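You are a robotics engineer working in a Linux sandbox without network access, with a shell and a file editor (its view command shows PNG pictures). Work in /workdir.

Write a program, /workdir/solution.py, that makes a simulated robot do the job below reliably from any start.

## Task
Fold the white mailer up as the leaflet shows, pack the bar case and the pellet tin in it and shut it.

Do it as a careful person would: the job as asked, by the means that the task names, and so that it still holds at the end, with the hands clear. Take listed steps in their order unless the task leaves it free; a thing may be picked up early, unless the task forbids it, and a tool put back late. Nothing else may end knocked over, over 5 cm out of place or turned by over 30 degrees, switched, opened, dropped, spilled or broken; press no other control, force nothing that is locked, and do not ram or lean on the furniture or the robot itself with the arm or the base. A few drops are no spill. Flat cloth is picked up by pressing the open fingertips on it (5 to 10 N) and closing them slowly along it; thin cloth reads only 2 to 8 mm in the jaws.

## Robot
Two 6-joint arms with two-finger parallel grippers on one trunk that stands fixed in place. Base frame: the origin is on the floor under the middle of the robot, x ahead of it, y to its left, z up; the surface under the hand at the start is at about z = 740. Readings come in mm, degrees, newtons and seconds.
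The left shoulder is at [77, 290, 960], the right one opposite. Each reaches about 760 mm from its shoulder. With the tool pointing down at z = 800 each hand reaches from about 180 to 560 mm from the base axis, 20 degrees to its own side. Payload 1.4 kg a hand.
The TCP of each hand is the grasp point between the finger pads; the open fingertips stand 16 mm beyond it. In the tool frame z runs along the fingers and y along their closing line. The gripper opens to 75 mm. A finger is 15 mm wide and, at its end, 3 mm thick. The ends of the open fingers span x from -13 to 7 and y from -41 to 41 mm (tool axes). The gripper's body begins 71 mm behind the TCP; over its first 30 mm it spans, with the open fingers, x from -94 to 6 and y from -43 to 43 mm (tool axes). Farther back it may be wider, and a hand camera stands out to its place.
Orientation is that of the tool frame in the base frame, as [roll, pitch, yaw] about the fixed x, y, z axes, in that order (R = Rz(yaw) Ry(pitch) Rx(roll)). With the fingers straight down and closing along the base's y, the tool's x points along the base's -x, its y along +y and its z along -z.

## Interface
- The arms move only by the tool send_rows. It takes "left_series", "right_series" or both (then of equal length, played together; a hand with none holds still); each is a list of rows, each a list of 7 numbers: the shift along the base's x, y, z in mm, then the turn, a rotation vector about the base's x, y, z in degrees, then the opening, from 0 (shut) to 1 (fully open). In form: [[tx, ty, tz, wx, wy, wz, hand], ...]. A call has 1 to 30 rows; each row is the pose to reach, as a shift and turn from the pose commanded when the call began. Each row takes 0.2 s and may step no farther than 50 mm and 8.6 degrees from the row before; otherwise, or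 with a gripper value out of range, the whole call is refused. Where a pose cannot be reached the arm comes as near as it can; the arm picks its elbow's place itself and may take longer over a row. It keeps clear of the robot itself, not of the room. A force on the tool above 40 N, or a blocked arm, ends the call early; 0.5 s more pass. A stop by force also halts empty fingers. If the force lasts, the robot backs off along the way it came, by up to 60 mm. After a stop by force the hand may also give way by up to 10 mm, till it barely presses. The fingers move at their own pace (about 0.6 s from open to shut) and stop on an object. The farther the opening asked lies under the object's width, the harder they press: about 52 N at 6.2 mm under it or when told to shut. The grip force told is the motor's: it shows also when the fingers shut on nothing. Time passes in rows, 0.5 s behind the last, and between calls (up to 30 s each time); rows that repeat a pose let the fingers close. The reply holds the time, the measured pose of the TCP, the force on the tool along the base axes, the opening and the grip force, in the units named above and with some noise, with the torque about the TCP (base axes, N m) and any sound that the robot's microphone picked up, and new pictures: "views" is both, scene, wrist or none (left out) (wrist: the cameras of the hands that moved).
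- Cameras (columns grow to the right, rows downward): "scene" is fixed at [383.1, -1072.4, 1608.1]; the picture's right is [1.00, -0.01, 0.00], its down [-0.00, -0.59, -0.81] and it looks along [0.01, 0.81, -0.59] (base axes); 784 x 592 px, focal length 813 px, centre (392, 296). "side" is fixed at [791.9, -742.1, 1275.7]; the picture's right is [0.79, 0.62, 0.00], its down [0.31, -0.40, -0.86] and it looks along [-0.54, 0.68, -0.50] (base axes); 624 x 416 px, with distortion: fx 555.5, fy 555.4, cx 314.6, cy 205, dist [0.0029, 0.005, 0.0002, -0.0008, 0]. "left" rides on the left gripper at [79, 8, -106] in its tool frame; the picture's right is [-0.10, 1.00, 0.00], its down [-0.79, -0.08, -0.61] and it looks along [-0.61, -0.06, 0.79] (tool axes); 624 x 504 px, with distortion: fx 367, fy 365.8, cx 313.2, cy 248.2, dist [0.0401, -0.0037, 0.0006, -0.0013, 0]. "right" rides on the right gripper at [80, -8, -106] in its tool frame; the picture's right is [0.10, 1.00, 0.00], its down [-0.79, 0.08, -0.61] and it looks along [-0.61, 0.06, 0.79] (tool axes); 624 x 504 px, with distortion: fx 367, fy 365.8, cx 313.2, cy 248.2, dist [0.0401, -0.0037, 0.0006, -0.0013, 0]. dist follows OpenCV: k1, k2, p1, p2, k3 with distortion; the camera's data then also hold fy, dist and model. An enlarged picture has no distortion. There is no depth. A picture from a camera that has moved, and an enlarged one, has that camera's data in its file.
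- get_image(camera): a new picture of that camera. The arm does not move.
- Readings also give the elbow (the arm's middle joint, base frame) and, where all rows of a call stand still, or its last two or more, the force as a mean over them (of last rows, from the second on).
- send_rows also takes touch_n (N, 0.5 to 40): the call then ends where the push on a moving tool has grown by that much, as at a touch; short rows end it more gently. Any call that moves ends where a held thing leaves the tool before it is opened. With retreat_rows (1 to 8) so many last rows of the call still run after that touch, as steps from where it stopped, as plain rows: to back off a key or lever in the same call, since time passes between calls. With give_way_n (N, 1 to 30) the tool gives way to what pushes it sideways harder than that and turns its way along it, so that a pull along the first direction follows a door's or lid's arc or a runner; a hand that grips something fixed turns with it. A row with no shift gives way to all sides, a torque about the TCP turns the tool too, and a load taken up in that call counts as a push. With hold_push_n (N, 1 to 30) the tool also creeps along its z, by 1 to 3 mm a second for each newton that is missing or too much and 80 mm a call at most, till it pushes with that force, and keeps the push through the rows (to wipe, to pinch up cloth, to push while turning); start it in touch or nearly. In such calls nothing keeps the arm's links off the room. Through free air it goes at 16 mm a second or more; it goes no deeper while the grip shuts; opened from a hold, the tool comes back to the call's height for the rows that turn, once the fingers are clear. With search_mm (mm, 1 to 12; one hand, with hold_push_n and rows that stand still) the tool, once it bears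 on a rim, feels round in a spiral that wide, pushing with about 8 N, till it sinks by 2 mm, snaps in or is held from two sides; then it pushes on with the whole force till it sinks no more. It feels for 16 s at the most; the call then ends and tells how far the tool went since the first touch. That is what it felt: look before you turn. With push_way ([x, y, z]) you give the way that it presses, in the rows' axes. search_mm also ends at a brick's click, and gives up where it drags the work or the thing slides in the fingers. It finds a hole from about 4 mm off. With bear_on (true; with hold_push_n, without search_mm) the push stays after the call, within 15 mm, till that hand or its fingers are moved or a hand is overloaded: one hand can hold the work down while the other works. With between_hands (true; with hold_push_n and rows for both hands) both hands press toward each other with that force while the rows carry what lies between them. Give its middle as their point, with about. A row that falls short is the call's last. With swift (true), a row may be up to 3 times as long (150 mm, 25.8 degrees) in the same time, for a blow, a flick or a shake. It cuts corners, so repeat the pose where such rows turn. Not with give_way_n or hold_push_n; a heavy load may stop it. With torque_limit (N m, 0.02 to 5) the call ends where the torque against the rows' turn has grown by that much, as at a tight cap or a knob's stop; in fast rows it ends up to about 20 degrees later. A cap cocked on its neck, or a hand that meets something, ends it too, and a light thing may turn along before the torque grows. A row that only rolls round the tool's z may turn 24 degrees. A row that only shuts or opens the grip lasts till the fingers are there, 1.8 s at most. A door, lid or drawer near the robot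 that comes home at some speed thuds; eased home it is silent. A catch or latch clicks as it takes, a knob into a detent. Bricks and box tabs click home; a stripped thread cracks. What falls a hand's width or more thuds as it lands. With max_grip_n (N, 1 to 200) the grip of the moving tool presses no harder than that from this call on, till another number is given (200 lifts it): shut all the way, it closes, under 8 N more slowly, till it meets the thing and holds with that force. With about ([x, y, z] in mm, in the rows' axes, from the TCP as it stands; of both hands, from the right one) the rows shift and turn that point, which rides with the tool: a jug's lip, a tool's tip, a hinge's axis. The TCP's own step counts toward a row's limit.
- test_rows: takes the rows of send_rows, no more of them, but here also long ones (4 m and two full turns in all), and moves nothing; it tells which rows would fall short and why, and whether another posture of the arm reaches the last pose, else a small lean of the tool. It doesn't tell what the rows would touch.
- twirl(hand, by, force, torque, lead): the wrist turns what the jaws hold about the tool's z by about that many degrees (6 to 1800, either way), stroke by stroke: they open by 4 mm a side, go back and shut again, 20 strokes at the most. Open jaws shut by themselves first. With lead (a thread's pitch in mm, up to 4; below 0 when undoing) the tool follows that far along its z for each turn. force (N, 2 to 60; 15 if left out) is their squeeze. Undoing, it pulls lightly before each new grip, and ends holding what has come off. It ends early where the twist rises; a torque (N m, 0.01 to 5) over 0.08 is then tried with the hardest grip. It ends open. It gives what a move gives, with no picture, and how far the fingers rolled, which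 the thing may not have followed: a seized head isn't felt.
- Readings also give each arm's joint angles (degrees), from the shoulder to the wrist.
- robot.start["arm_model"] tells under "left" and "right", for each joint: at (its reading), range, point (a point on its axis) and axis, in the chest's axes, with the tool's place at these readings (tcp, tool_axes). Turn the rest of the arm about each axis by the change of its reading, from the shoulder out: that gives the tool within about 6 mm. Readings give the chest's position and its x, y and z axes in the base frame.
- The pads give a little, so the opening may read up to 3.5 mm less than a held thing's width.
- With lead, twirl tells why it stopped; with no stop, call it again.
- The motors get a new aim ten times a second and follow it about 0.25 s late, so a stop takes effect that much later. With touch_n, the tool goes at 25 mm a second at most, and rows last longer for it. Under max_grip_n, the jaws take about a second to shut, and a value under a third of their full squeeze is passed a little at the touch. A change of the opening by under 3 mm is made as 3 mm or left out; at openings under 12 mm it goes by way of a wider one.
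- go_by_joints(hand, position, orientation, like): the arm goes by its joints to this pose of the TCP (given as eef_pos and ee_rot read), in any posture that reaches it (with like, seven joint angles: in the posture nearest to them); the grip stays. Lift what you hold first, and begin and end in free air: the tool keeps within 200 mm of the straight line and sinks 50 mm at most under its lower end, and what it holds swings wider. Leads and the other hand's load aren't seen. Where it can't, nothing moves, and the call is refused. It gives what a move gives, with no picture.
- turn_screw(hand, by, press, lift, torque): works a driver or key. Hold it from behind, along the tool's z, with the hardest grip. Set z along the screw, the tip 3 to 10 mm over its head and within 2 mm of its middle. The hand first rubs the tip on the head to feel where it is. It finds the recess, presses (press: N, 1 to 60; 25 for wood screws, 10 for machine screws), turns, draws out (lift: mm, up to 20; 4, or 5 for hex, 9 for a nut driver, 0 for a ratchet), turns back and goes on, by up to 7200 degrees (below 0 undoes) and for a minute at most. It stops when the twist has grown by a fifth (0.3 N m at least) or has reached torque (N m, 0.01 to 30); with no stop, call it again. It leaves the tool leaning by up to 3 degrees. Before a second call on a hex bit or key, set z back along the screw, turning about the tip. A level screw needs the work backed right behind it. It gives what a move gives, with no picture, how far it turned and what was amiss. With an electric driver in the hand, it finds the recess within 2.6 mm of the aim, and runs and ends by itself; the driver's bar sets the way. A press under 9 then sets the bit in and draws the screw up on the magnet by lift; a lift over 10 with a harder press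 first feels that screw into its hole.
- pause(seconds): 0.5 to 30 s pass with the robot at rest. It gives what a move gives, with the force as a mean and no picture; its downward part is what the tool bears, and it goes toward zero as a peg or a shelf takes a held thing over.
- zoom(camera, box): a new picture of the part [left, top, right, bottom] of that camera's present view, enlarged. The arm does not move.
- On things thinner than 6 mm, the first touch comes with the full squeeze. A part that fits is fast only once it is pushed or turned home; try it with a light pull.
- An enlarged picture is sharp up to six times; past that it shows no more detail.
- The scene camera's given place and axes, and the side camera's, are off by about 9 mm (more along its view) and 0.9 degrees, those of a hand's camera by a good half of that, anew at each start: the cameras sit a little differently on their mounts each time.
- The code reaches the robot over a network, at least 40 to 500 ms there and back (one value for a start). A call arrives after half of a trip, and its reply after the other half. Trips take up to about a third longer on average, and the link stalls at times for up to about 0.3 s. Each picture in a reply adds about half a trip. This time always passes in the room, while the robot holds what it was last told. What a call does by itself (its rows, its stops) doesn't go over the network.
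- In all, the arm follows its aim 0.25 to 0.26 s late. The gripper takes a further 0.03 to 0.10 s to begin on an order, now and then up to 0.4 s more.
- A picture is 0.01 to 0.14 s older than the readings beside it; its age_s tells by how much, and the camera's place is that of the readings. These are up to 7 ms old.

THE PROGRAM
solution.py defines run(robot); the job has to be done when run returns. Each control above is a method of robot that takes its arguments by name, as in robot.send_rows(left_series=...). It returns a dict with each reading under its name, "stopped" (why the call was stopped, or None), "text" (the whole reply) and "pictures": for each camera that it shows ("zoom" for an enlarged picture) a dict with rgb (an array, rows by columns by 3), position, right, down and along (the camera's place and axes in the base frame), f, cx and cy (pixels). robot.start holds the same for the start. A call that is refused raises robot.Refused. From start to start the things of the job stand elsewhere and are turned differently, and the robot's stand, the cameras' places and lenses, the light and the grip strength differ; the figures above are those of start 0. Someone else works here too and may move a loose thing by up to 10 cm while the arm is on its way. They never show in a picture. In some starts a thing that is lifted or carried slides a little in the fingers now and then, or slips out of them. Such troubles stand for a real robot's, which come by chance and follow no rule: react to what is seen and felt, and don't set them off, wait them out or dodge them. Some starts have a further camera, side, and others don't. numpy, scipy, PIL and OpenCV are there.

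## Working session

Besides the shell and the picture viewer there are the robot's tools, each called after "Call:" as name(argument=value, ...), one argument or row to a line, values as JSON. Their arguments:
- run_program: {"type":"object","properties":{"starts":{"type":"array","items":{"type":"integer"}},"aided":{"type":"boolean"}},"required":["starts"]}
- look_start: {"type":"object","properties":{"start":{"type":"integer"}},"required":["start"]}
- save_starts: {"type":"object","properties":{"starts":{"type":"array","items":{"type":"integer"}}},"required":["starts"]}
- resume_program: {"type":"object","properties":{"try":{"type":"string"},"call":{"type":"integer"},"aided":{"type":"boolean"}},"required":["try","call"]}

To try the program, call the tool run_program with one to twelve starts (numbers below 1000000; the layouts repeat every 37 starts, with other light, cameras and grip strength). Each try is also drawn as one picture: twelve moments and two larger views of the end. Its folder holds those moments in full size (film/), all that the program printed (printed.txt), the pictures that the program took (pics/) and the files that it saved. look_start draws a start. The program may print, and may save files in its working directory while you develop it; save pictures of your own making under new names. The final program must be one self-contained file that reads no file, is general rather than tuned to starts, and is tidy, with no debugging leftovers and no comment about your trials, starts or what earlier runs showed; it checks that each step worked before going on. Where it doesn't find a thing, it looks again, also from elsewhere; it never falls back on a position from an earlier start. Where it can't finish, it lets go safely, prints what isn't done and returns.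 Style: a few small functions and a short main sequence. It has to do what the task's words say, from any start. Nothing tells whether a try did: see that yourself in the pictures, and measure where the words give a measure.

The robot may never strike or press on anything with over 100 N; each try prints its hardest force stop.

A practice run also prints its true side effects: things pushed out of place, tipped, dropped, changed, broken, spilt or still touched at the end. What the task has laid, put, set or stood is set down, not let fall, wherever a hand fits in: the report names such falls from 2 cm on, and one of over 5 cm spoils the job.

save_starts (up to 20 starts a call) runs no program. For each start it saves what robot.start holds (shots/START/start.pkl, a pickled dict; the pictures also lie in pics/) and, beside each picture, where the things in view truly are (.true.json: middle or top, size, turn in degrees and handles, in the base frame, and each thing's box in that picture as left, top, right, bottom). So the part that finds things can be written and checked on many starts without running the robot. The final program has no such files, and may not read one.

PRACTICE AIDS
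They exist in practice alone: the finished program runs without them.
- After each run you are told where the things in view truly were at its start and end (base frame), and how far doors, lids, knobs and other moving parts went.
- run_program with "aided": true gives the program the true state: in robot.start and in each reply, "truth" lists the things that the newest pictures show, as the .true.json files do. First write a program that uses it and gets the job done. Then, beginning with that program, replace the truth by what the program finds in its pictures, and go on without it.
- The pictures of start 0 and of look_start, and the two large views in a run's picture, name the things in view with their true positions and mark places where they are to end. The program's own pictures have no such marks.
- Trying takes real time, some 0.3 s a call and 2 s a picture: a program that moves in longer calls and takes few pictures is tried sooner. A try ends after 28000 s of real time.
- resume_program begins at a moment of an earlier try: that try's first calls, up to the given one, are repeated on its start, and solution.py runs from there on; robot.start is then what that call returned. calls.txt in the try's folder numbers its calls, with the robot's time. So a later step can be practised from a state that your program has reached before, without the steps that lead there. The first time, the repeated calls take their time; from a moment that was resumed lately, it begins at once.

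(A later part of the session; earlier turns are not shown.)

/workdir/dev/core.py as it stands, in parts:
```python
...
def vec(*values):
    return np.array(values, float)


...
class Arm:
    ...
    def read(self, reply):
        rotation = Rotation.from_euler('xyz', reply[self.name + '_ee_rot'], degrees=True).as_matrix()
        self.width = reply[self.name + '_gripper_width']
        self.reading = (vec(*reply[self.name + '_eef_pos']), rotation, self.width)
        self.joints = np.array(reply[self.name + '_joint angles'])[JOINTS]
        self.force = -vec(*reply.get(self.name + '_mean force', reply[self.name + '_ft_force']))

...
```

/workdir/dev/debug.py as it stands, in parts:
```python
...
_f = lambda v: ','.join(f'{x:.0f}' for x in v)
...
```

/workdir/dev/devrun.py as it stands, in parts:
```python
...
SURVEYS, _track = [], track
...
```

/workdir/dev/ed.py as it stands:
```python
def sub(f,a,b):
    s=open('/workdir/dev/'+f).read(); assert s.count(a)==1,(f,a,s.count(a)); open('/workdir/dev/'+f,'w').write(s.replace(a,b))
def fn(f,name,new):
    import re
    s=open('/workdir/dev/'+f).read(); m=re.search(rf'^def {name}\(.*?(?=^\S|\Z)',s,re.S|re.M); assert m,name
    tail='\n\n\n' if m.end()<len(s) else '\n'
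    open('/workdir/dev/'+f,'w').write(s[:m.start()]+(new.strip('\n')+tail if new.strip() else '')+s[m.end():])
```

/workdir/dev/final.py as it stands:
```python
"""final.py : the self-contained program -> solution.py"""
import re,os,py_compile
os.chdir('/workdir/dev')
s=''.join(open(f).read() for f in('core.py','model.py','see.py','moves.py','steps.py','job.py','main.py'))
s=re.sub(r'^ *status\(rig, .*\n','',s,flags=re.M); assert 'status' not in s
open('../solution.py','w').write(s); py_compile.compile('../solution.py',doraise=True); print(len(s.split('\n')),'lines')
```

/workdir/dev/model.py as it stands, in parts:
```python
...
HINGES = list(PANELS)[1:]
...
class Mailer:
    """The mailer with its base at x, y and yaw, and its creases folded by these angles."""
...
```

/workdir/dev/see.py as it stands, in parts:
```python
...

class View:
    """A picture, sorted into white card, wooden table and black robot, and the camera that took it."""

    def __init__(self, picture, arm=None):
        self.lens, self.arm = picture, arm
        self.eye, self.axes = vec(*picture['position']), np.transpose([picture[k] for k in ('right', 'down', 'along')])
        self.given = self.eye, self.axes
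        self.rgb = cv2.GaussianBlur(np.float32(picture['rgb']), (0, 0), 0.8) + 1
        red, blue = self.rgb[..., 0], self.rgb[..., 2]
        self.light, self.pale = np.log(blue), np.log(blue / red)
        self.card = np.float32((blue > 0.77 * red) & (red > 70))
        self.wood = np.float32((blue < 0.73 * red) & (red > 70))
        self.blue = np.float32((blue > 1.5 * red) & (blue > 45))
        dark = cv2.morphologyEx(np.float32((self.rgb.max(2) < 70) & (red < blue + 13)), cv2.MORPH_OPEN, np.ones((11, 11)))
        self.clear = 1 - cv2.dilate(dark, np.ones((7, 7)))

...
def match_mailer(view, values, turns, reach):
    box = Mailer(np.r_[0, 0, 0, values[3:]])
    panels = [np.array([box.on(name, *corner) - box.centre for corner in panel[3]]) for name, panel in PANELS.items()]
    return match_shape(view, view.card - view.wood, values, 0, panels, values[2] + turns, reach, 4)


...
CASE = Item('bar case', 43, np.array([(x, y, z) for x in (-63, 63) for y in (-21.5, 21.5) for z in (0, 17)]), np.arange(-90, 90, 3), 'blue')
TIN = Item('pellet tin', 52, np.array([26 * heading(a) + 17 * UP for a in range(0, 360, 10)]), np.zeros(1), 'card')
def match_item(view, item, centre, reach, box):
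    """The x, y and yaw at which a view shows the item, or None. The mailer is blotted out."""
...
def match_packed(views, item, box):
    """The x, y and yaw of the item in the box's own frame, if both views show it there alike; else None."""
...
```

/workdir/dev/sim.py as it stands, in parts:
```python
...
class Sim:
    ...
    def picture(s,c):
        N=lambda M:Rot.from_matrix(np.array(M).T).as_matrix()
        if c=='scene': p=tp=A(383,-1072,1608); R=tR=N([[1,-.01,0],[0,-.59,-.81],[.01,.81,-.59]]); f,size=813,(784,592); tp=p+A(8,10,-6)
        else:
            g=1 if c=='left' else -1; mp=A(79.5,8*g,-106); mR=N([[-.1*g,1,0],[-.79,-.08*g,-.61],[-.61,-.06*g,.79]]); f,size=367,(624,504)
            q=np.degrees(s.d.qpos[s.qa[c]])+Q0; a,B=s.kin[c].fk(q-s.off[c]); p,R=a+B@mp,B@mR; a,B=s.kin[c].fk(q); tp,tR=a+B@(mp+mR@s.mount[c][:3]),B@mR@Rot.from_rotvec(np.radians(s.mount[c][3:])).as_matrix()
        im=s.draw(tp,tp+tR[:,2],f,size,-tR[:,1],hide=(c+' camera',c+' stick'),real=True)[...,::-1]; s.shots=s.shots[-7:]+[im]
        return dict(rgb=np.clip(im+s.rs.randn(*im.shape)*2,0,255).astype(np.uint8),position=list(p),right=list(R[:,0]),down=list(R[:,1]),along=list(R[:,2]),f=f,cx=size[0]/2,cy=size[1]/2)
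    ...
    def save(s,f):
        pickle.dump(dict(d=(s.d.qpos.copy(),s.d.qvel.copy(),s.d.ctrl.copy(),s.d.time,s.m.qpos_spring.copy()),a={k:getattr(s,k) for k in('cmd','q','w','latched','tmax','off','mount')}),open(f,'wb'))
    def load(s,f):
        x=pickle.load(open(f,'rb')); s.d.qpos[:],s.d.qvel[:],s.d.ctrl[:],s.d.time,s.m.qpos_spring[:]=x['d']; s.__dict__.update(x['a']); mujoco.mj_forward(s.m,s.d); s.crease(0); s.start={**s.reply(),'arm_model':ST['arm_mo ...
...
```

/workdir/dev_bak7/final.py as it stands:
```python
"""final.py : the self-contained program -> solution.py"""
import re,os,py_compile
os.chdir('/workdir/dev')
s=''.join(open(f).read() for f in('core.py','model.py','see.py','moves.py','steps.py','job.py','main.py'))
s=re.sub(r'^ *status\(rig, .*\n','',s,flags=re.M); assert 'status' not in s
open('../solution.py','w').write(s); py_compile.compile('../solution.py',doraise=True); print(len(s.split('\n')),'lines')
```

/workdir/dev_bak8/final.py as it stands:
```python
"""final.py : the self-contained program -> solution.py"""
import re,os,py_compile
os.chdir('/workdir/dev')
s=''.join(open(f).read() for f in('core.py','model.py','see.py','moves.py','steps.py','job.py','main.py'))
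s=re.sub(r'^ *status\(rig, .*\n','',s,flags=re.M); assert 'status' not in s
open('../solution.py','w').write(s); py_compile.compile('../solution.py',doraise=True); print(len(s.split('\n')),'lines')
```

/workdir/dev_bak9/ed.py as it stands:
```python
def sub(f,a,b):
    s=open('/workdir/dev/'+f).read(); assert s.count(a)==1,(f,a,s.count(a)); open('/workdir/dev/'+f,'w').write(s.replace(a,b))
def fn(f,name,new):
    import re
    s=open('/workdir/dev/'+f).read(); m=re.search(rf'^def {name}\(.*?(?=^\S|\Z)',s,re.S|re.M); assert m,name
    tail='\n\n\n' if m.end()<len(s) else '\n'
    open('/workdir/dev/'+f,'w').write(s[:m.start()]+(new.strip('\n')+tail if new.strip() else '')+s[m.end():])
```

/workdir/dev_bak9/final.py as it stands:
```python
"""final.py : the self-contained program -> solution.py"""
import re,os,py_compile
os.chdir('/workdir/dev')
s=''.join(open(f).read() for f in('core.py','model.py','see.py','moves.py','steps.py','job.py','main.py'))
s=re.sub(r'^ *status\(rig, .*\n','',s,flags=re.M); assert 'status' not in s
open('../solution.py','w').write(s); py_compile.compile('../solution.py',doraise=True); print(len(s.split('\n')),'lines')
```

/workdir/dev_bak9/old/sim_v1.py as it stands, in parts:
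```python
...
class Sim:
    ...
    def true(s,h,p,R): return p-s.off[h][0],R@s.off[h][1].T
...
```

```bash
cd /workdir/dev; export OMP_NUM_THREADS=1; cat reg.py vt.py; cat > cast2.py <<'E'
import glob,cv2,numpy as np,re,os,sys
from PIL import Image
def est(rgb):
    a=rgb[::4,::4].reshape(-1,3); a=a[(a.min(1)>20)&(a.max(1)<250)]
    p=np.log(a[:,2]/a[:,0]); casts=np.arange(-0.4,0.4,0.01)
    share=lambda c,s:np.exp(-.5*((p[:,None]-casts-c)/s)**2).mean(0)
    return casts[np.argmax(share(-.54,.08)*share(-.09,.08))]
for d in sorted(glob.glob('../runs/046*/pics')+glob.glob('../runs/037*/pics')+glob.glob('../runs/044*/pics')[:4]):
    out=[]
    for c in('left','right','scene'):
        e=np.array([est(cv2.GaussianBlur(np.float32(Image.open(f).convert('RGB')),(0,0),.8)+1) for f in sorted(glob.glob(d+f'/*{c}.png'))])
        out.append(f'{c} n{len(e)} first {e[0]:+.2f} '+' '.join(f'{x:+.2f}' for x in np.percentile(e,(0,50,100))))
    print(d[8:20],' | '.join(out))
E
python3 cast2.py
```

```text
"""reg.py srcdir glob... : replays recorded surveys and lists the gross errors"""
import sys,glob,os,time
os.chdir(sys.argv[1]); exec(open('/workdir/dev/vt.py').read().split("if __name__")[0])
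status=lambda r,t,s=True:None
n=0; errs=[]; rat=[]
for f in sorted(sum((glob.glob(f'/workdir/runs/{g}*/log.pkl') for g in sys.argv[2:]),[])):
    for S in pickle.load(open(f,'rb'))[2]:
        if len(S['views'])<2 or not S['args'][0]: continue
        rig,views=load(S); ex=S['args'][0]; ok=_track(rig,views,*S['args']) or 2*_track(rig,views,ex,40,90); F=rig.box.folds; n+=1
        so,me=support(views,rig.belief.values).sum(1); rat.append(me/so)
        bad=[f'{_short(k)}{F[k]:.0f}/{v:.0f}' for k,v in S['truth'].items() if abs(F[k]-v)>9 and 'top' not in k and 'inner' not in k and (k in ex or abs(F[k]-v)>15)]
        errs+=[abs(F[k]-v) for k,v in S['truth'].items() if k in ex and 'top' not in k and 'inner' not in k]
        if bad or ok!=1: print(f[14:-8],S['n'],int(ok),*bad,flush=True)
print(n,'surveys; error pcts',np.percentile(errs,(50,90,99)).round(1),'ratio',np.percentile(rat,(0,2,10,50)).round(2))
"""vt.py try[:call] ... : replays the recorded surveys; overlay of the last in /tmp/m.png"""
import sys,time,glob
exec(''.join(open(f).read() for f in('core.py','model.py','see.py','moves.py','steps.py','job.py','debug.py','devrun.py')))
def overlay(views,values,reach=2):
    ims=[]
    for v in views:
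        im=cv2.resize(v.lens['rgb'][...,::-1],None,fx=2,fy=2,interpolation=cv2.INTER_CUBIC); _,_,px,n=v.edges(Mailer(values)); ok=v.nearest_edges(px,n,reach)[1]
        for p,o in zip(px,ok): cv2.circle(im,tuple(np.int32(np.round((p*2+.5)*8))),10,(0,200,0) if o else (0,0,255),-1,cv2.LINE_AA,3)
        c=np.clip(np.int32(np.median(px,0)*2) if len(px) else (624,400),(450,260),(1248-450,1008-260)); ims.append(im[c[1]-260:c[1]+260,c[0]-450:c[0]+450])
    return cv2.resize(np.hstack(ims),None,fx=.8,fy=.8,interpolation=cv2.INTER_AREA)
def load(S):
    rig=restore(None,S['state']); views=[View({**p,'rgb':cv2.imdecode(p['rgb'],1)},getattr(rig,h)) for h,p in S['views']]
    for v in views: rig.belief.place_camera(v)
    return rig,views
if __name__=='__main__':
  status=lambda r,t,s=True:print('  ',t,end=' ') if s else None
  for arg in sys.argv[1:]:
    name,_,call=arg.partition(':')
    for f in sorted(glob.glob(f'../runs/{name}*/log.pkl')):
      L=pickle.load(open(f,'rb'))
      for S in (L[2] if len(L)>2 else []):
        if call and S['n']!=int(call) or len(S['views'])<2: continue
        rig,views=load(S); t=time.time(); ex=S['args'][0]; ex|={'right front ear':-25,'left front ear':-25} if set(ex)=={'front wall','lid'} else {}; ok=_track(rig,views,*S['args'])
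        if not ok: ok=2*_track(rig,views,ex,40,90)
        so,me=support(views,rig.belief.values).sum(1); F=rig.box.folds
        print(f[8:-8],S['n'],int(ok),f'{me:.0f}/{so:.0f}',_f(rig.belief.values[:3]),*[f'{_short(k)}{F[k]:.0f}/{v:.0f}' for k,v in S['truth'].items() if abs(F[k]-v)>3 or k in ex],f'{time.time()-t:.1f}s')
        cv2.imwrite('/tmp/m.png',overlay(views,rig.belief.values))
037_start112 left n27 first -0.02 -0.05 -0.02 +0.02 | right n27 first +0.00 -0.04 -0.03 +0.00 | scene n5 first -0.01 -0.01 -0.01 -0.01
037_start115 left n32 first +0.11 +0.07 +0.09 +0.14 | right n33 first +0.15 +0.12 +0.12 +0.17 | scene n4 first +0.12 +0.12 +0.12 +0.12
037_start117 left n32 first -0.04 -0.11 -0.06 +0.00 | right n28 first +0.00 -0.04 -0.03 +0.00 | scene n4 first +0.01 +0.01 +0.01 +0.01
037_start122 left n25 first +0.02 -0.04 +0.00 +0.04 | right n25 first +0.09 +0.05 +0.06 +0.09 | scene n4 first +0.02 +0.02 +0.02 +0.02
037_start126 left n25 first -0.09 -0.13 -0.09 -0.04 | right n25 first +0.01 -0.02 -0.01 +0.03 | scene n4 first -0.01 -0.01 -0.01 -0.01
044_start189 left n28 first +0.04 +0.02 +0.04 +0.08 | right n27 first -0.05 -0.08 -0.07 -0.04 | scene n4 first -0.08 -0.08 -0.08 -0.08
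044_start190 left n25 first +0.07 +0.01 +0.06 +0.09 | right n27 first +0.01 -0.02 +0.01 +0.03 | scene n4 first +0.12 +0.12 +0.12 +0.12
044_start192 left n25 first +0.09 +0.06 +0.08 +0.13 | right n25 first +0.12 +0.08 +0.09 +0.12 | scene n4 first +0.09 +0.09 +0.09 +0.10
044_start196 left n25 first +0.11 +0.06 +0.11 +0.14 | right n25 first +0.11 +0.07 +0.07 +0.11 | scene n4 first +0.15 +0.15 +0.15 +0.15
046_start228 left n25 first -0.08 -0.12 -0.09 -0.03 | right n25 first +0.01 -0.02 -0.01 +0.01 | scene n4 first +0.03 +0.03 +0.03 +0.03
046_start234 left n25 first -0.05 -0.12 -0.06 -0.02 | right n25 first +0.09 +0.06 +0.07 +0.10 | scene n4 first -0.08 -0.08 -0.08 -0.08
046_start236 left n25 first +0.03 -0.01 +0.02 +0.05 | right n25 first +0.00 -0.03 -0.03 +0.01 | scene n4 first -0.04 -0.04 -0.04 -0.03
046_start237 left n25 first +0.01 -0.02 +0.00 +0.04 | right n25 first +0.05 +0.02 +0.03 +0.07 | scene n4 first +0.13 +0.13 +0.13 +0.13
046_start239 left n46 first +0.30 +0.28 +0.31 +0.34 | right n6 first -0.05 -0.07 -0.05 -0.05 | scene n6 first -0.01 -0.02 -0.01 -0.01
046_start242 left n25 first -0.01 -0.04 -0.02 +0.03 | right n25 first +0.02 -0.02 -0.01 +0.03 | scene n4 first +0.00 -0.01 -0.00 +0.00
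046_start244 left n25 first +0.01 -0.05 +0.00 +0.04 | right n25 first -0.08 -0.12 -0.10 -0.05 | scene n4 first +0.00 +0.00 +0.00 +0.00
046_start247 left n26 first +0.10 +0.07 +0.09 +0.11 | right n25 first +0.11 +0.10 +0.10 +0.13 | scene n4 first +0.19 +0.18 +0.19 +0.19
046_start249 left n25 first -0.06 -0.13 -0.08 -0.03 | right n25 first -0.09 -0.14 -0.12 -0.08 | scene n4 first -0.02 -0.02 -0.01 -0.01
046_start255 left n25 first +0.02 -0.01 +0.03 +0.05 | right n25 first +0.09 +0.06 +0.07 +0.10 | scene n4 first -0.05 -0.05 -0.05 -0.05
```

```bash
cd /workdir; rm -rf dev_bak10; cp -r dev dev_bak10; cd dev; export OMP_NUM_THREADS=1; python3 - <<'E'
from ed import *
sub('see.py','''class View:
''','''def balanced(rgb):
    """The picture without its camera's colour cast, so that the wood and all that is white or grey have their usual hues."""
    hues = np.log(rgb[..., 2] / rgb[..., 0])[(rgb.min(2) > 20) & (rgb.max(2) < 250)][::25, None]
    casts = np.arange(-0.6, 0.6, 0.01)
    wood, grey = (np.exp(-0.5 * ((hues - casts - usual) / 0.08) ** 2).sum(0) for usual in (-0.54, -0.09))
    return rgb * np.float32(np.exp(casts[np.argmax(wood * grey)] * vec(0.5, 0, -0.5)))


class View:
''')
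sub('see.py',"self.rgb = cv2.GaussianBlur(np.float32(picture['rgb']), (0, 0), 0.8) + 1","self.rgb = balanced(cv2.GaussianBlur(np.float32(picture['rgb']), (0, 0), 0.8) + 1)")
E
cat > br.py <<'E'
import glob,re,json
exec(''.join(open(f).read() for f in('core.py','model.py','see.py')))
from PIL import Image
seen=set(); rows=[]
for d in sorted(glob.glob('../runs/0[34]*_start*/pics')):
    n=int(re.search(r'(\d+)/pics',d)[1])
    for c in('left','right'):
        fs=sorted(glob.glob(d+f'/*{c}.png'))
        if (n,c) in seen or len(fs)<6: continue
        seen.add((n,c)); r=[]
        for f in fs[1::3]:
            p=json.load(open(f[:-4]+'.json')); p['rgb']=np.array(Image.open(f).convert('RGB')); v=View(p)
            w=(v.pale<-.35); g=v.rgb[425:500,150:480].max(2); g=g[v.pale[425:500,150:480]>-.3]
            r.append((np.median(v.rgb[w][:,0]),np.percentile(g,60),np.percentile(v.rgb[...,1],97),v.clear.mean()))
        r=np.array(r); rows.append((n,c,*np.median(r,0),r[:,0].min(),r[:,0].max()))
R=np.array([x[2:] for x in rows]); print(len(R))
for i,k in enumerate(('wood red','gripper','green97','clear','woodmin','woodmax')): print(k,np.percentile(R[:,i],(0,3,10,50,90,97,100)).round(2))
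print('grip/wood',np.percentile(R[:,1]/R[:,0],(0,3,10,50,90,97,100)).round(2))
for k in 2,3: 
    s=sorted(rows,key=lambda x:x[k]); print([(x[0],x[1],*np.round(x[2:6],2).tolist()) for x in s[:4]+s[-4:]])
E
python3 br.py
```

```text
132
wood red [ 93.3  135.28 146.11 170.03 207.54 212.67 226.97]
gripper [ 31.97  36.08  38.75  48.74  63.77  83.14 162.12]
green97 [116.55 148.95 159.39 181.   215.66 224.45 237.84]
clear [0.52 0.54 0.58 0.63 0.72 0.75 0.84]
woodmin [ 69.75 120.56 129.81 152.58 186.62 196.45 212.23]
woodmax [103.38 152.02 166.47 189.25 229.29 237.09 247.54]
grip/wood [0.21 0.23 0.24 0.29 0.33 0.42 0.91]
[(5, 'left', 93.30000305175781, 85.05000305175781, 116.55000305175781, 0.6100000143051147), (117, 'right', 124.12000274658203, 39.290000915527344, 134.2899932861328, 0.6000000238418579), (34, 'right', 130.47999572753906, 44.810001373291016, 152.99000549316406, 0.5799999833106995), (5, 'right', 134.3699951171875, 43.959999084472656, 148.9600067138672, 0.6600000262260437), (180, 'right', 216.60000610351562, 68.75, 217.3699951171875, 0.7200000286102295), (22, 'right', 220.5, 61.810001373291016, 226.5399932861328, 0.8199999928474426), (115, 'left', 225.0800018310547, 56.459999084472656, 226.80999755859375, 0.6399999856948853), (178, 'left', 226.97000122070312, 55.11000061035156, 223.30999755859375, 0.6800000071525574)]
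[(8, 'left', 135.35000610351562, 31.969999313354492, 149.11000061035156, 0.6200000047683716), (193, 'left', 149.75999450683594, 32.7400016784668, 168.14999389648438, 0.5799999833106995), (122, 'left', 156.44000244140625, 33.209999084472656, 160.64999389648438, 0.6100000143051147), (36, 'left', 140.63999938964844, 35.97999954223633, 157.55999755859375, 0.5799999833106995), (190, 'left', 161.8000030517578, 84.83000183105469, 193.58999633789062, 0.7300000190734863), (5, 'left', 93.30000305175781, 85.05000305175781, 116.55000305175781, 0.6100000143051147), (234, 'left', 187.41000366210938, 99.11000061035156, 199.24000549316406, 0.7200000286102295), (166, 'right', 179.94000244140625, 162.1199951171875, 195.47999572753906, 0.6600000262260437)]
```

```bash
cd /workdir/dev; export OMP_NUM_THREADS=1; python3 - <<'E'
import glob,json
exec(''.join(open(f).read() for f in('core.py','model.py','see.py')))
from PIL import Image
ims=[]
for g,c,i in ('0*_start166','right',14),('046_start234','left',14),('03*_start5','left',6),('03*_start22','right',14),('046_start239','left',6),('046_start247','scene',0):
    f=sorted(glob.glob(sorted(glob.glob(f'../runs/{g}'))[-1]+f'/pics/*{c}.png')); f=f[min(i,len(f)-1)]
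    p=json.load(open(f[:-4]+'.json')); p['rgb']=np.array(Image.open(f).convert('RGB')); v=View(p)
    im=np.clip(v.rgb,0,255).astype(np.uint8); cs,_=cv2.findContours(np.uint8(v.clear<.5),cv2.RETR_LIST,cv2.CHAIN_APPROX_NONE); cv2.drawContours(im,cs,-1,(255,0,0),2)
    ims.append(cv2.resize(im,(468,378),interpolation=cv2.INTER_AREA)); print(f)
Image.fromarray(np.vstack([np.hstack(ims[:3]),np.hstack(ims[3:])])).save('/workdir/m_br.png')
E
```

```text
../runs/043_start166/pics/194_right.png
../runs/046_start234/pics/194_left.png
../runs/031_start5/pics/021_left.png
../runs/034_start22/pics/148_right.png
../runs/046_start239/pics/021_left.png
../runs/046_start247/pics/000_scene.png
```

View /workdir/m_br.png

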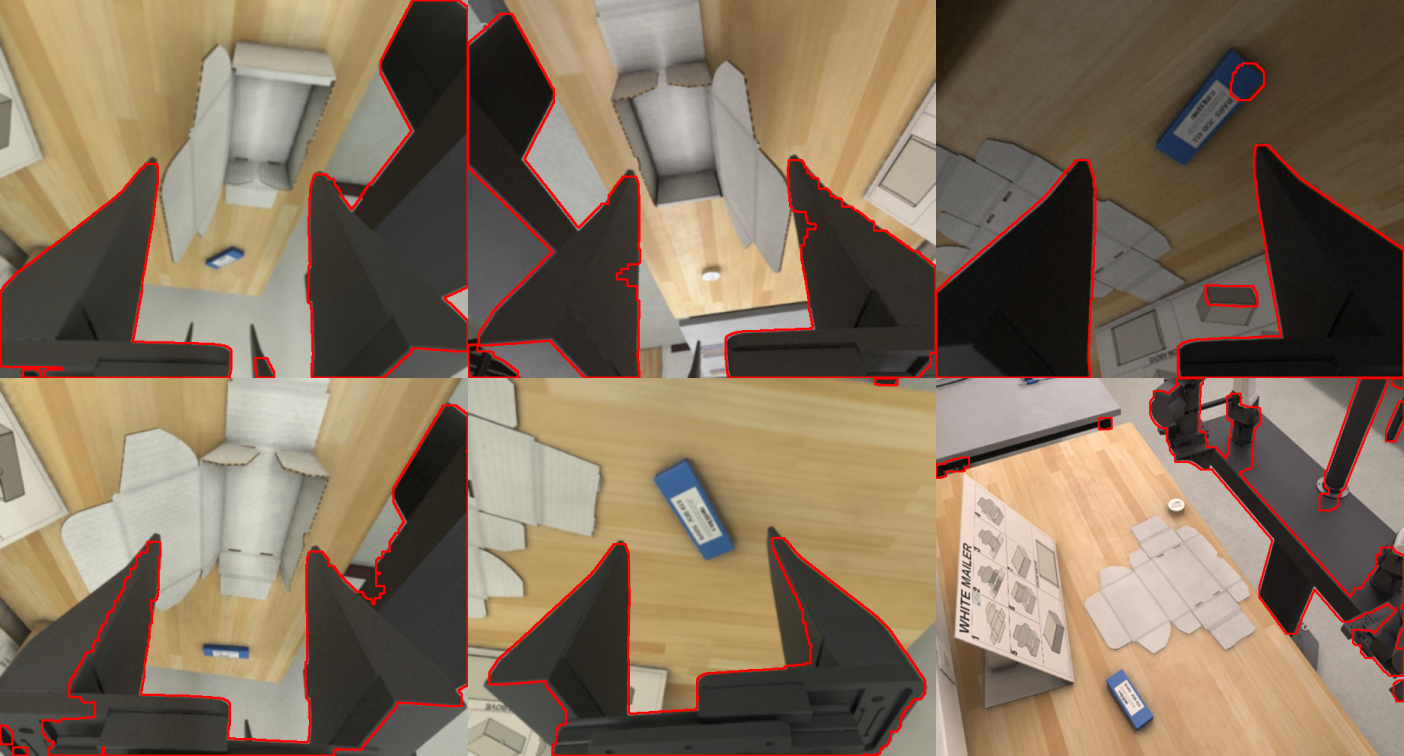

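```bash
cd /workdir/dev; export OMP_NUM_THREADS=1; python3 - <<'E'
from ed import *
fn('see.py','balanced','''
def balanced(rgb):
    """The picture without its camera's colour cast and exposure: wood and grey get their usual hues, the wood its usual brightness."""
    red, _, blue = rgb[(rgb.min(2) > 12) & (rgb.max(2) < 254)][::25].T
    hues, casts = np.log(blue / red)[:, None], np.arange(-0.6, 0.6, 0.01)
    wood, grey = (np.exp(-0.5 * ((hues - casts - usual) / 0.08) ** 2) for usual in (-0.54, -0.09))
    best = np.argmax(wood.sum(0) * grey.sum(0))
    gain = 170 / np.average(red, weights=wood[:, best] * red)
    return rgb * np.float32(gain * np.exp(-casts[best] * vec(0, 0.5, 1)))
''')
s=open('reg.py').read()
s=s.replace("n=0; errs","GAIN,CAST=map(float,os.environ.get('MOD','1,0').split(','))\n_V=View.__init__\ndef _init(self,p,arm=None): _V(self,{**p,'rgb':np.uint8(np.clip(p['rgb']*GAIN*np.exp(CAST*vec(-.5,0,.5)),0,255))},arm)\nView.__init__=_init\nn=0; errs")
open('reg.py','w').write(s)
E
(python3 reg.py /workdir/dev_bak10 044 043_start15 043_start17 > /tmp/r_old.txt 2>&1 &) ; time python3 reg.py /workdir/dev 044 043_start15 043_start17 > /tmp/r_new.txt 2>&1; sleep 20; echo OLD; cat /tmp/r_old.txt; echo NEW; cat /tmp/r_new.txt
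```

```text
OLD
043_start151 260 1 RLW102/43
043_start151 275 1 RLW103/43
043_start151 286 1 RLW102/41
043_start171 324 1 TF122/88
043_start174 122 1 FW66/78
043_start174 306 2
044_start186 285 1 TF107/88
044_start187 285 1 TF121/88
044_start189 90 1 RFE-44/-15 FW66/76
044_start189 113 1 RFE-42/-15 FW65/76
044_start189 317 1 TF103/88
044_start192 286 1 TF109/88
044_start193 296 1 TF113/88
044_start194 287 1 TF122/88
140 surveys; error pcts [ 0.8  3.2 23.6] ratio [0.73 0.79 0.84 0.89]
NEW
043_start151 275 1 RLW103/43
043_start151 286 1 RLW63/41
043_start171 324 1 TF102/88
043_start174 122 1 FW66/78
043_start174 306 2
043_start174 321 1 RLW48/66
044_start186 285 1 TF107/88
044_start187 285 1 TF121/88
044_start189 90 1 FW66/76
044_start189 113 1 RFE-44/-15 FW65/76
044_start189 317 1 TF103/88
044_start190 292 1 TF103/88
044_start192 286 1 TF109/88
044_start193 296 1 TF113/88
140 surveys; error pcts [ 0.8  3.3 17.4] ratio [0.72 0.78 0.85 0.89]
real	5m24.826s
user	5m19.412s
sys	0m1.360s
```

```bash
cd /workdir/dev; export OMP_NUM_THREADS=1; (MOD=0.55,0.3 python3 reg.py /workdir/dev 044 > /tmp/r_a.txt 2>&1 &) ; MOD=1.2,-0.3 python3 reg.py /workdir/dev 044 > /tmp/r_b.txt 2>&1; sleep 15; echo dim-blue; grep -v 'TF1[0-9][0-9]/88$' /tmp/r_a.txt; echo bright-orange; grep -v 'TF1[0-9][0-9]/88$' /tmp/r_b.txt; head -c 700 ../shots/239/pics/000_scene.true.json
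```

```text
dim-blue
044_start189 90 1 FW66/76
044_start189 113 1 RFE-44/-15 FW65/76
044_start196 285 1 TF98/88
81 surveys; error pcts [ 0.8  3.4 20.1] ratio [0.8  0.8  0.85 0.89]
bright-orange
044_start190 292 1 TF99/88
81 surveys; error pcts [ 0.8  2.8 23.1] ratio [0.76 0.79 0.82 0.87]
{"time_s": 0.0, "things": [{"name": "white mailer", "centre": [378.0, 28.0, 741.0], "size": [196.0, 108.0, 3.0], "yaw": -102.0, "tilt": 0, "foot_top_z": [740.0, 743.0], "box": [402, 274, 486, 372]}, {"name": "bar case", "centre": [416.0, 372.0, 748.0], "size": [126.0, 43.0, 17.0], "yaw": -145.0, "tilt": 0, "foot_top_z": [740.0, 757.0], "box": [357, 470, 449, 540]}, {"name": "white mailer inside", "top": [381.0, 27.0, 743.0], "size": [152.0, 81.0], "yaw": -102.0}, {"name": "pellet tin", "centre": [482.0, -300.0, 748.0], "size": [52.0, 52.0, 17.0], "yaw": 41.0, "tilt": 0, "foot_top_z": [740.0, 757.0], "box": [400, 184, 424, 204]}, {"name": "white mailer right wall top", "centre": [344.0, -131.
```

Call:
save_starts(
  starts=[1000,1001,1002,1003,1004,1005,1006,1007,1008,1009,1010,1011,1012,1013,1014,1015,1016,1017,1018,1019],
)

```text
shots/1000: start.pkl, pics/000_scene.true.json, pics/000_right.true.json, pics/000_left.true.json, pics/000_side.true.json
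shots/1001: start.pkl, pics/000_scene.true.json, pics/000_right.true.json, pics/000_left.true.json, pics/000_side.true.json
shots/1002: start.pkl, pics/000_scene.true.json, pics/000_right.true.json, pics/000_left.true.json, pics/000_side.true.json
shots/1003: start.pkl, pics/000_scene.true.json, pics/000_right.true.json, pics/000_left.true.json, pics/000_side.true.json
shots/1004: start.pkl, pics/000_scene.true.json, pics/000_right.true.json, pics/000_left.true.json, pics/000_side.true.json
shots/1005: start.pkl, pics/000_scene.true.json, pics/000_right.true.json, pics/000_left.true.json, pics/000_side.true.json
shots/1006: start.pkl, pics/000_scene.true.json, pics/000_right.true.json, pics/000_left.true.json, pics/000_side.true.json
shots/1007: start.pkl, pics/000_scene.true.json, pics/000_right.true.json, pics/000_left.true.json, pics/000_side.true.json
shots/1008: start.pkl, pics/000_scene.true.json, pics/000_right.true.json, pics/000_left.true.json, pics/000_side.true.json
shots/1009: start.pkl, pics/000_scene.true.json, pics/000_right.true.json, pics/000_left.true.json, pics/000_side.true.json
shots/1010: start.pkl, pics/000_scene.true.json, pics/000_right.true.json, pics/000_left.true.json, pics/000_side.true.json
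shots/1011: start.pkl, pics/000_scene.true.json, pics/000_right.true.json, pics/000_left.true.json, pics/000_side.true.json
shots/1012: start.pkl, pics/000_scene.true.json, pics/000_right.true.json, pics/000_left.true.json, pics/000_side.true.json
shots/1013: start.pkl, pics/000_scene.true.json, pics/000_right.true.json, pics/000_left.true.json, pics/000_side.true.json
shots/1014: start.pkl, pics/000_scene.true.json, pics/000_right.true.json, pics/000_left.true.json, pics/000_side.true.json
shots/1015: start.pkl, pics/000_scene.true.json, pics/000_right.true.json, pics/000_left.true.json, pics/000_side.true.json
shots/1016: start.pkl, pics/000_scene.true.json, pics/000_right.true.json, pics/000_left.true.json, pics/000_side.true.json
shots/1017: start.pkl, pics/000_scene.true.json, pics/000_right.true.json, pics/000_left.true.json, pics/000_side.true.json
shots/1018: start.pkl, pics/000_scene.true.json, pics/000_right.true.json, pics/000_left.true.json, pics/000_side.true.json
shots/1019: start.pkl, pics/000_scene.true.json, pics/000_right.true.json, pics/000_left.true.json, pics/000_side.true.json
```

Call:
save_starts(
  starts=[1020,1021,1022,1023,1024,1025,1026,1027,1028,1029,1030,1031,1032,1033,1034,1035,1036,1037,1038,1039],
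)

```text
shots/1020: start.pkl, pics/000_scene.true.json, pics/000_right.true.json, pics/000_left.true.json, pics/000_side.true.json
shots/1021: start.pkl, pics/000_scene.true.json, pics/000_right.true.json, pics/000_left.true.json, pics/000_side.true.json
shots/1022: start.pkl, pics/000_scene.true.json, pics/000_right.true.json, pics/000_left.true.json, pics/000_side.true.json
shots/1023: start.pkl, pics/000_scene.true.json, pics/000_right.true.json, pics/000_left.true.json, pics/000_side.true.json
shots/1024: start.pkl, pics/000_scene.true.json, pics/000_right.true.json, pics/000_left.true.json, pics/000_side.true.json
shots/1025: start.pkl, pics/000_scene.true.json, pics/000_right.true.json, pics/000_left.true.json, pics/000_side.true.json
shots/1026: start.pkl, pics/000_scene.true.json, pics/000_right.true.json, pics/000_left.true.json, pics/000_side.true.json
shots/1027: start.pkl, pics/000_scene.true.json, pics/000_right.true.json, pics/000_left.true.json, pics/000_side.true.json
shots/1028: start.pkl, pics/000_scene.true.json, pics/000_right.true.json, pics/000_left.true.json, pics/000_side.true.json
shots/1029: start.pkl, pics/000_scene.true.json, pics/000_right.true.json, pics/000_left.true.json, pics/000_side.true.json
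shots/1030: start.pkl, pics/000_scene.true.json, pics/000_right.true.json, pics/000_left.true.json, pics/000_side.true.json
shots/1031: start.pkl, pics/000_scene.true.json, pics/000_right.true.json, pics/000_left.true.json, pics/000_side.true.json
shots/1032: start.pkl, pics/000_scene.true.json, pics/000_right.true.json, pics/000_left.true.json, pics/000_side.true.json
shots/1033: start.pkl, pics/000_scene.true.json, pics/000_right.true.json, pics/000_left.true.json, pics/000_side.true.json
shots/1034: start.pkl, pics/000_scene.true.json, pics/000_right.true.json, pics/000_left.true.json, pics/000_side.true.json
shots/1035: start.pkl, pics/000_scene.true.json, pics/000_right.true.json, pics/000_left.true.json, pics/000_side.true.json
shots/1036: start.pkl, pics/000_scene.true.json, pics/000_right.true.json, pics/000_left.true.json, pics/000_side.true.json
shots/1037: start.pkl, pics/000_scene.true.json, pics/000_right.true.json, pics/000_left.true.json, pics/000_side.true.json
shots/1038: start.pkl, pics/000_scene.true.json, pics/000_right.true.json, pics/000_left.true.json, pics/000_side.true.json
shots/1039: start.pkl, pics/000_scene.true.json, pics/000_right.true.json, pics/000_left.true.json, pics/000_side.true.json
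```

```bash
cd /workdir/dev; export OMP_NUM_THREADS=1; cat > fi.py <<'E'
"""fi.py srcdir : the finders on all saved starts (scene camera)"""
import sys,glob,json,pickle,os
exec(''.join(open(sys.argv[1]+'/'+f).read() for f in('core.py','model.py','see.py')))
_ms=match_shape; SC=[]
def match_shape(*a):
    r=_ms(*a); SC.append(r[0]); return r
rows=[]
for d in sorted(glob.glob('/workdir/shots/*')):
    st=pickle.load(open(d+'/start.pkl','rb')); T={}
    for f in glob.glob(d+'/pics/*.true.json'): T|={t['name']:t for t in json.load(open(f))['things']}
    if 'white mailer' not in T: continue
    v=View(st['pictures']['scene']); m=T['white mailer']; SC.clear()
    s,val=match_mailer(v,np.r_[400,0,0,np.zeros(len(HINGES))],np.arange(0,360,4),300)
    e=np.linalg.norm(val[:2]-m['centre'][:2]); ey=(val[2]-m['yaw']+180)%360-180
    box=Mailer(np.r_[val,np.zeros(len(HINGES))]); r=[s,e,abs(ey)]
    for it,side in(CASE,1),(TIN,-1):
        SC.clear(); p=match_item(v,it,(430,300*side),330,box)
        r+=[SC[0],np.nan if p is None or it.name not in T else np.linalg.norm(p[:2]-T[it.name]['centre'][:2])]
    rows.append(r)
    if e>50 or abs(ey)>8 or not r[4]<55 or not r[6]<55: print(os.path.basename(d),np.round(r,2))
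print(len(rows)); print(np.nanpercentile(np.array(rows),(0,5,50,95,100),axis=0).round(2))
E
(python3 fi.py /workdir/dev_bak10 > /tmp/f_old.txt 2>&1 &); python3 fi.py /workdir/dev > /tmp/f_new.txt 2>&1; sleep 8; echo OLD; cat /tmp/f_old.txt; echo NEW; cat /tmp/f_new.txt
```

```text
OLD
1005 [ 0.79 18.25  0.    0.42   nan  0.91 18.03]
1011 [ 0.87 15.65  0.    0.33   nan  0.92 17.03]
1015 [ 0.76 19.1   3.    0.63 17.03  0.33   nan]
1018 [ 0.86 14.87  0.    0.3    nan  0.89 16.12]
1019 [ 0.85 30.41  2.    0.28   nan  0.91 19.21]
1022 [ 0.75 13.04  1.    0.76 11.4   0.41   nan]
1023 [ 0.74 13.93  2.    0.76  6.4   0.39   nan]
1026 [0.8  4.12 0.   0.27  nan 0.89 5.39]
1032 [ 0.62 18.11  0.    0.32   nan  0.93 10.2 ]
1033 [ 0.5  26.57  2.    0.71 26.57  0.32   nan]
1036 [ 0.62 20.25  0.    0.23   nan  0.88 17.2 ]
1037 [ 0.86 22.2   0.    0.43   nan  0.92 13.93]
1038 [ 0.74 29.68  1.    0.29   nan  0.95 17.89]
11 [0.64 5.83 0.   0.47 1.   0.51  nan]
15 [0.78 8.94 1.   0.74 8.6  0.38  nan]
17 [0.75 2.   2.   0.31  nan 0.86 9.06]
18 [ 0.75 14.87  1.    0.64 10.3   0.36   nan]
21 [ 0.75 17.69  0.    0.33   nan  0.93 13.42]
24 [ 0.74 29.83  2.    0.77 21.84  0.38   nan]
33 [ 0.65 22.8   0.    0.26   nan  0.9  17.46]
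35 [0.8  9.49 0.   0.63 8.06 0.44  nan]
36 [0.52 9.85 1.   0.29  nan 0.84 8.06]
7 [ 0.85 13.93  0.    0.37   nan  0.87 19.65]
9 [ 0.73 57.43  3.    0.62 68.43  0.88 44.29]
79
[[ 0.5   1.    0.    0.23  1.    0.32  1.  ]
 [ 0.62  4.12  0.    0.29  5.83  0.38  5.23]
 [ 0.81 17.69  1.    0.69 18.03  0.89 16.06]
 [ 0.91 32.82  2.1   0.76 36.79  0.93 38.07]
 [ 0.92 57.43  4.    0.77 68.43  0.95 50.48]]
NEW
1005 [ 0.79 18.25  0.    0.41   nan  0.89 18.11]
1011 [ 0.87 15.65  0.    0.33   nan  0.92 17.03]
1015 [ 0.77 19.1   3.    0.71 15.13  0.38   nan]
1018 [ 0.85 14.87  0.    0.29   nan  0.88 16.64]
1019 [ 0.85 30.41  2.    0.28   nan  0.9  19.21]
1022 [ 0.75 13.04  1.    0.75 11.4   0.41   nan]
1023 [ 0.74 13.93  2.    0.77  6.4   0.42   nan]
1026 [0.8  4.12 0.   0.27  nan 0.89 5.39]
1032 [ 0.63 18.11  0.    0.31   nan  0.9  10.2 ]
1033 [ 0.49 33.62  2.    0.72 26.57  0.32   nan]
1036 [ 0.61 20.25  0.    0.23   nan  0.88 17.2 ]
1037 [ 0.86 22.2   0.    0.42   nan  0.9  14.32]
1038 [ 0.76 29.68  1.    0.29   nan  0.94 17.89]
11 [0.81 5.83 0.   0.66 2.24 0.37  nan]
17 [0.76 2.   2.   0.31  nan 0.87 9.06]
18 [ 0.76 14.87  1.    0.71  9.85  0.36   nan]
21 [ 0.75 17.69  0.    0.32   nan  0.9  13.42]
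24 [ 0.73 29.83  2.    0.78 21.84  0.38   nan]
33 [ 0.65 22.8   0.    0.26   nan  0.9  17.46]
35 [0.83 9.49 0.   0.7  7.07 0.44  nan]
36 [0.54 9.85 1.   0.3   nan 0.88 8.06]
7 [ 0.86 13.93  0.    0.37   nan  0.89 18.68]
9 [ 0.71 55.23  3.    0.6  66.65  0.86 44.29]
79
[[ 0.49  1.    0.    0.23  2.24  0.32  1.  ]
 [ 0.62  4.12  0.    0.29  5.17  0.38  5.24]
 [ 0.81 17.69  1.    0.7  18.03  0.9  16.  ]
 [ 0.91 32.66  2.    0.75 36.82  0.94 37.38]
 [ 0.92 55.23  3.    0.78 66.65  0.95 50.48]]
```

```bash
cd /workdir/dev; export OMP_NUM_THREADS=1; cat > fp.py <<'E'
"""fp.py srcdir : item finders on recorded hand pictures"""
import sys,glob,os,json
os.chdir(sys.argv[1]); exec(open('/workdir/dev/vt.py').read().split("if __name__")[0])
from PIL import Image
status=lambda r,t,s=True:None
_ms=match_shape; SC=[]
def match_shape(*a):
    r=_ms(*a); SC.append(r[0]); return r
far=Mailer(np.r_[330,-900,0,np.zeros(len(HINGES))])
for n in 21,24:
    f=f'/workdir/runs/046_start239/pics/{n:03d}_left.png'; p=json.load(open(f[:-4]+'.json')); p['rgb']=np.array(Image.open(f).convert('RGB')); SC.clear()
    print('239',match_item(View(p),CASE,(416,372),170,Mailer(np.r_[378,28,-102,np.zeros(len(HINGES))])),np.round(SC,2))
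sc={'c':[],'t':[]}
for f in sorted(glob.glob('/workdir/runs/044*/log.pkl')+glob.glob('/workdir/runs/043*/log.pkl')):
    L=pickle.load(open(f,'rb')); ends=sorted(L[1]); out=[]
    for step,it in (11,CASE),(12,CASE),(13,TIN):
        S=[S for S in L[2] if S['n']==ends[step]][0]; rig,views=load(S); _track(rig,views,*S['args']); SC.clear()
        p=match_packed(views,it,rig.box); out.append('None' if p is None else _f(p)); sc['c' if it is CASE else 't']+=SC
    print(f[14:-8],*out,flush=True)
for k,v in sc.items(): print(k,np.percentile(v,(0,10,50,100)).round(2))
E
(python3 fp.py /workdir/dev_bak10 > /tmp/f_old.txt 2>&1 &); python3 fp.py /workdir/dev > /tmp/f_new.txt 2>&1; sleep 10; paste /tmp/f_old.txt /tmp/f_new.txt | column -t -s$'\t'
```

```text
bash: column: command not found
```

```bash
paste /tmp/f_old.txt /tmp/f_new.txt | awk -F'\t' '{printf "%-55s | %s\n",$1,$2}'
```

```text
239 None [0.3]                                          | 239 [417.  374.   38.1] [0.73 0.66]
239 None [0.28]                                         | 239 [414.  372.   38.1] [0.65 0.57]
043_start148 -1,5,0 -1,31,0 1,-19,0                     | 043_start148 -2,5,0 -1,31,0 1,-19,0
043_start151 2,3,0 9,30,0 5,-18,0                       | 043_start151 2,3,0 9,30,0 5,-18,0
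043_start164 -0,4,0 1,31,0 7,-19,0                      | 043_start164 -0,4,0 1,31,0 7,-19,0
043_start166 -2,6,0 0,31,0 0,-18,0                      | 043_start166 -2,6,0 0,31,0 0,-18,0
043_start167 1,11,0 2,31,0 4,-20,0                      | 043_start167 1,11,0 2,31,0 4,-20,0
043_start171 -0,7,0 1,30,0 13,-19,0                     | 043_start171 -0,7,0 1,31,0 13,-19,0
043_start172 2,8,0 5,31,0 6,-19,0                       | 043_start172 2,8,0 5,31,0 6,-19,0
043_start174 -8,12,0 -6,31,0 5,-19,0                    | 043_start174 -8,12,0 -6,31,0 5,-19,0
043_start178 -2,4,0 -0,31,0 4,-18,0                     | 043_start178 -2,4,0 -0,31,0 4,-18,0
043_start180 -1,6,0 0,31,0 4,-19,0                      | 043_start180 -1,6,0 0,31,0 4,-19,0
044_start186 1,6,0 2,31,0 6,-19,0                       | 044_start186 1,6,0 2,31,0 6,-19,0
044_start187 2,7,0 3,31,0 5,-19,0                       | 044_start187 2,7,0 3,31,0 5,-19,0
044_start189 2,6,0 3,31,0 5,-18,0                       | 044_start189 2,6,0 3,31,0 5,-18,0
044_start190 3,7,0 4,31,0 3,-18,0                       | 044_start190 2,7,0 4,31,0 4,-18,0
044_start192 -2,4,0 -0,30,0 1,-18,0                     | 044_start192 -2,4,0 -1,31,0 1,-18,0
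044_start193 1,4,0 2,31,0 4,-18,0                       | 044_start193 2,4,0 3,31,0 4,-18,0
044_start194 -2,5,0 -1,31,0 6,-18,0                     | 044_start194 -2,5,0 -1,31,0 6,-18,0
044_start196 -2,5,0 -1,31,0 5,-19,0                     | 044_start196 -2,5,0 -1,31,0 5,-19,0
c [0.74 0.79 0.85 0.91]                                 | c [0.74 0.81 0.84 0.92]
t [0.56 0.59 0.64 0.75]                                 | t [0.56 0.59 0.65 0.75]
```

```bash
cd /workdir/dev; export OMP_NUM_THREADS=1; cat > q.py <<'E'
import sys,glob,json,pickle,os,re
exec(''.join(open(f).read() for f in('core.py','model.py','see.py')))
from PIL import Image
rows=[]; seen=set()
for d in sorted(glob.glob('/workdir/shots/*'))+sorted(glob.glob('/workdir/runs/04*')):
    n=int(re.search(r'(\d+)$',d)[1])
    for c in 'left','right':
        f=d+f'/pics/000_{c}.png'
        if (n,c) in seen or not os.path.exists(f): continue
        seen.add((n,c)); raw=np.float32(Image.open(f).convert('RGB')); b=cv2.GaussianBlur(raw,(0,0),.8)+1; o=balanced(b); g=(o/b)[0,0]
        G=raw[...,1]*g[1]; w=(np.log(o[...,2]/o[...,0])<-.4)&(o[...,0]>120)
        noise=np.median(abs(G-cv2.GaussianBlur(G,(0,0),2))[w])*1.48
        L=cv2.GaussianBlur(G,(0,0),.5); gr=np.hypot(cv2.Sobel(L,-1,1,0)/8,cv2.Sobel(L,-1,0,1)/8); con=cv2.dilate(L,np.ones((11,11)))-cv2.erode(L,np.ones((11,11)))
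        sharp=np.percentile((gr/(con+1))[con>90],92)
        rows.append((n,c,np.log(g[0]/g[2]),1/g[0],noise,sharp))
R=np.array([r[2:] for r in rows]); print(len(R))
for i,k in enumerate(('cast','bright','noise','sharp')):
    s=sorted(rows,key=lambda r:r[2+i]); f=lambda q:' '.join(f'{r[0]}{r[1][0]}:{r[2+i]:.2f}' for r in q)
    print(k,'median %.2f'%np.median(R[:,i]),'| low',f(s[:7]),'| high',f(s[-7:]))
E
python3 q.py
```

```text
212
cast median 0.01 | low 2l:-0.15 30r:-0.13 148l:-0.13 1004l:-0.10 1024l:-0.10 7l:-0.10 1007l:-0.09 | high 1035r:0.13 12r:0.13 1021r:0.13 1003r:0.14 115r:0.15 20l:0.16 239l:0.30
bright median 1.03 | low 5l:0.57 1018r:0.75 192l:0.80 15l:0.81 1023l:0.82 1037l:0.82 5r:0.83 | high 1034r:1.34 115r:1.34 190r:1.34 1016r:1.35 180r:1.35 1035r:1.37 30r:1.43
noise median 1.71 | low 180r:0.95 1035r:1.02 20r:1.03 1018l:1.06 115l:1.09 26r:1.10 14r:1.10 | high 34l:2.93 172l:2.95 244r:2.95 174l:2.98 30l:3.08 19l:3.15 5l:3.76
sharp median 0.33 | low 247r:0.26 174l:0.27 13r:0.27 1029r:0.27 171r:0.28 22l:0.28 1019l:0.28 | high 2r:0.37 244r:0.38 1028l:0.38 1031r:0.38 1033l:0.38 1033r:0.39 190r:0.39
```

```bash
cd /workdir/dev && python3 final.py && cd .. && awk 'length>140{print FILENAME": "FNR": "length}' solution.py; grep -n -i -E 'status|debug|truth|pickle|trial' solution.py; diff final_v2.py solution.py; cp solution.py final_v3.py; md5sum solution.py
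```

```text
1588 lines
415a416,425
> def balanced(rgb):
>     """The picture without its camera's colour cast and exposure: wood and grey get their usual hues, the wood its usual brightness."""
>     red, _, blue = rgb[(rgb.min(2) > 12) & (rgb.max(2) < 254)][::25].T
>     hues, casts = np.log(blue / red)[:, None], np.arange(-0.6, 0.6, 0.01)
>     wood, grey = (np.exp(-0.5 * ((hues - casts - usual) / 0.08) ** 2) for usual in (-0.54, -0.09))
>     best = np.argmax(wood.sum(0) * grey.sum(0))
>     gain = 170 / np.average(red, weights=wood[:, best] * red)
>     return rgb * np.float32(gain * np.exp(-casts[best] * vec(0, 0.5, 1)))
> 
> 
423c433
<         self.rgb = cv2.GaussianBlur(np.float32(picture['rgb']), (0, 0), 0.8) + 1
---
>         self.rgb = balanced(cv2.GaussianBlur(np.float32(picture['rgb']), (0, 0), 0.8) + 1)
967f416eb78385381c2fee1a4166ad1d  solution.py
```

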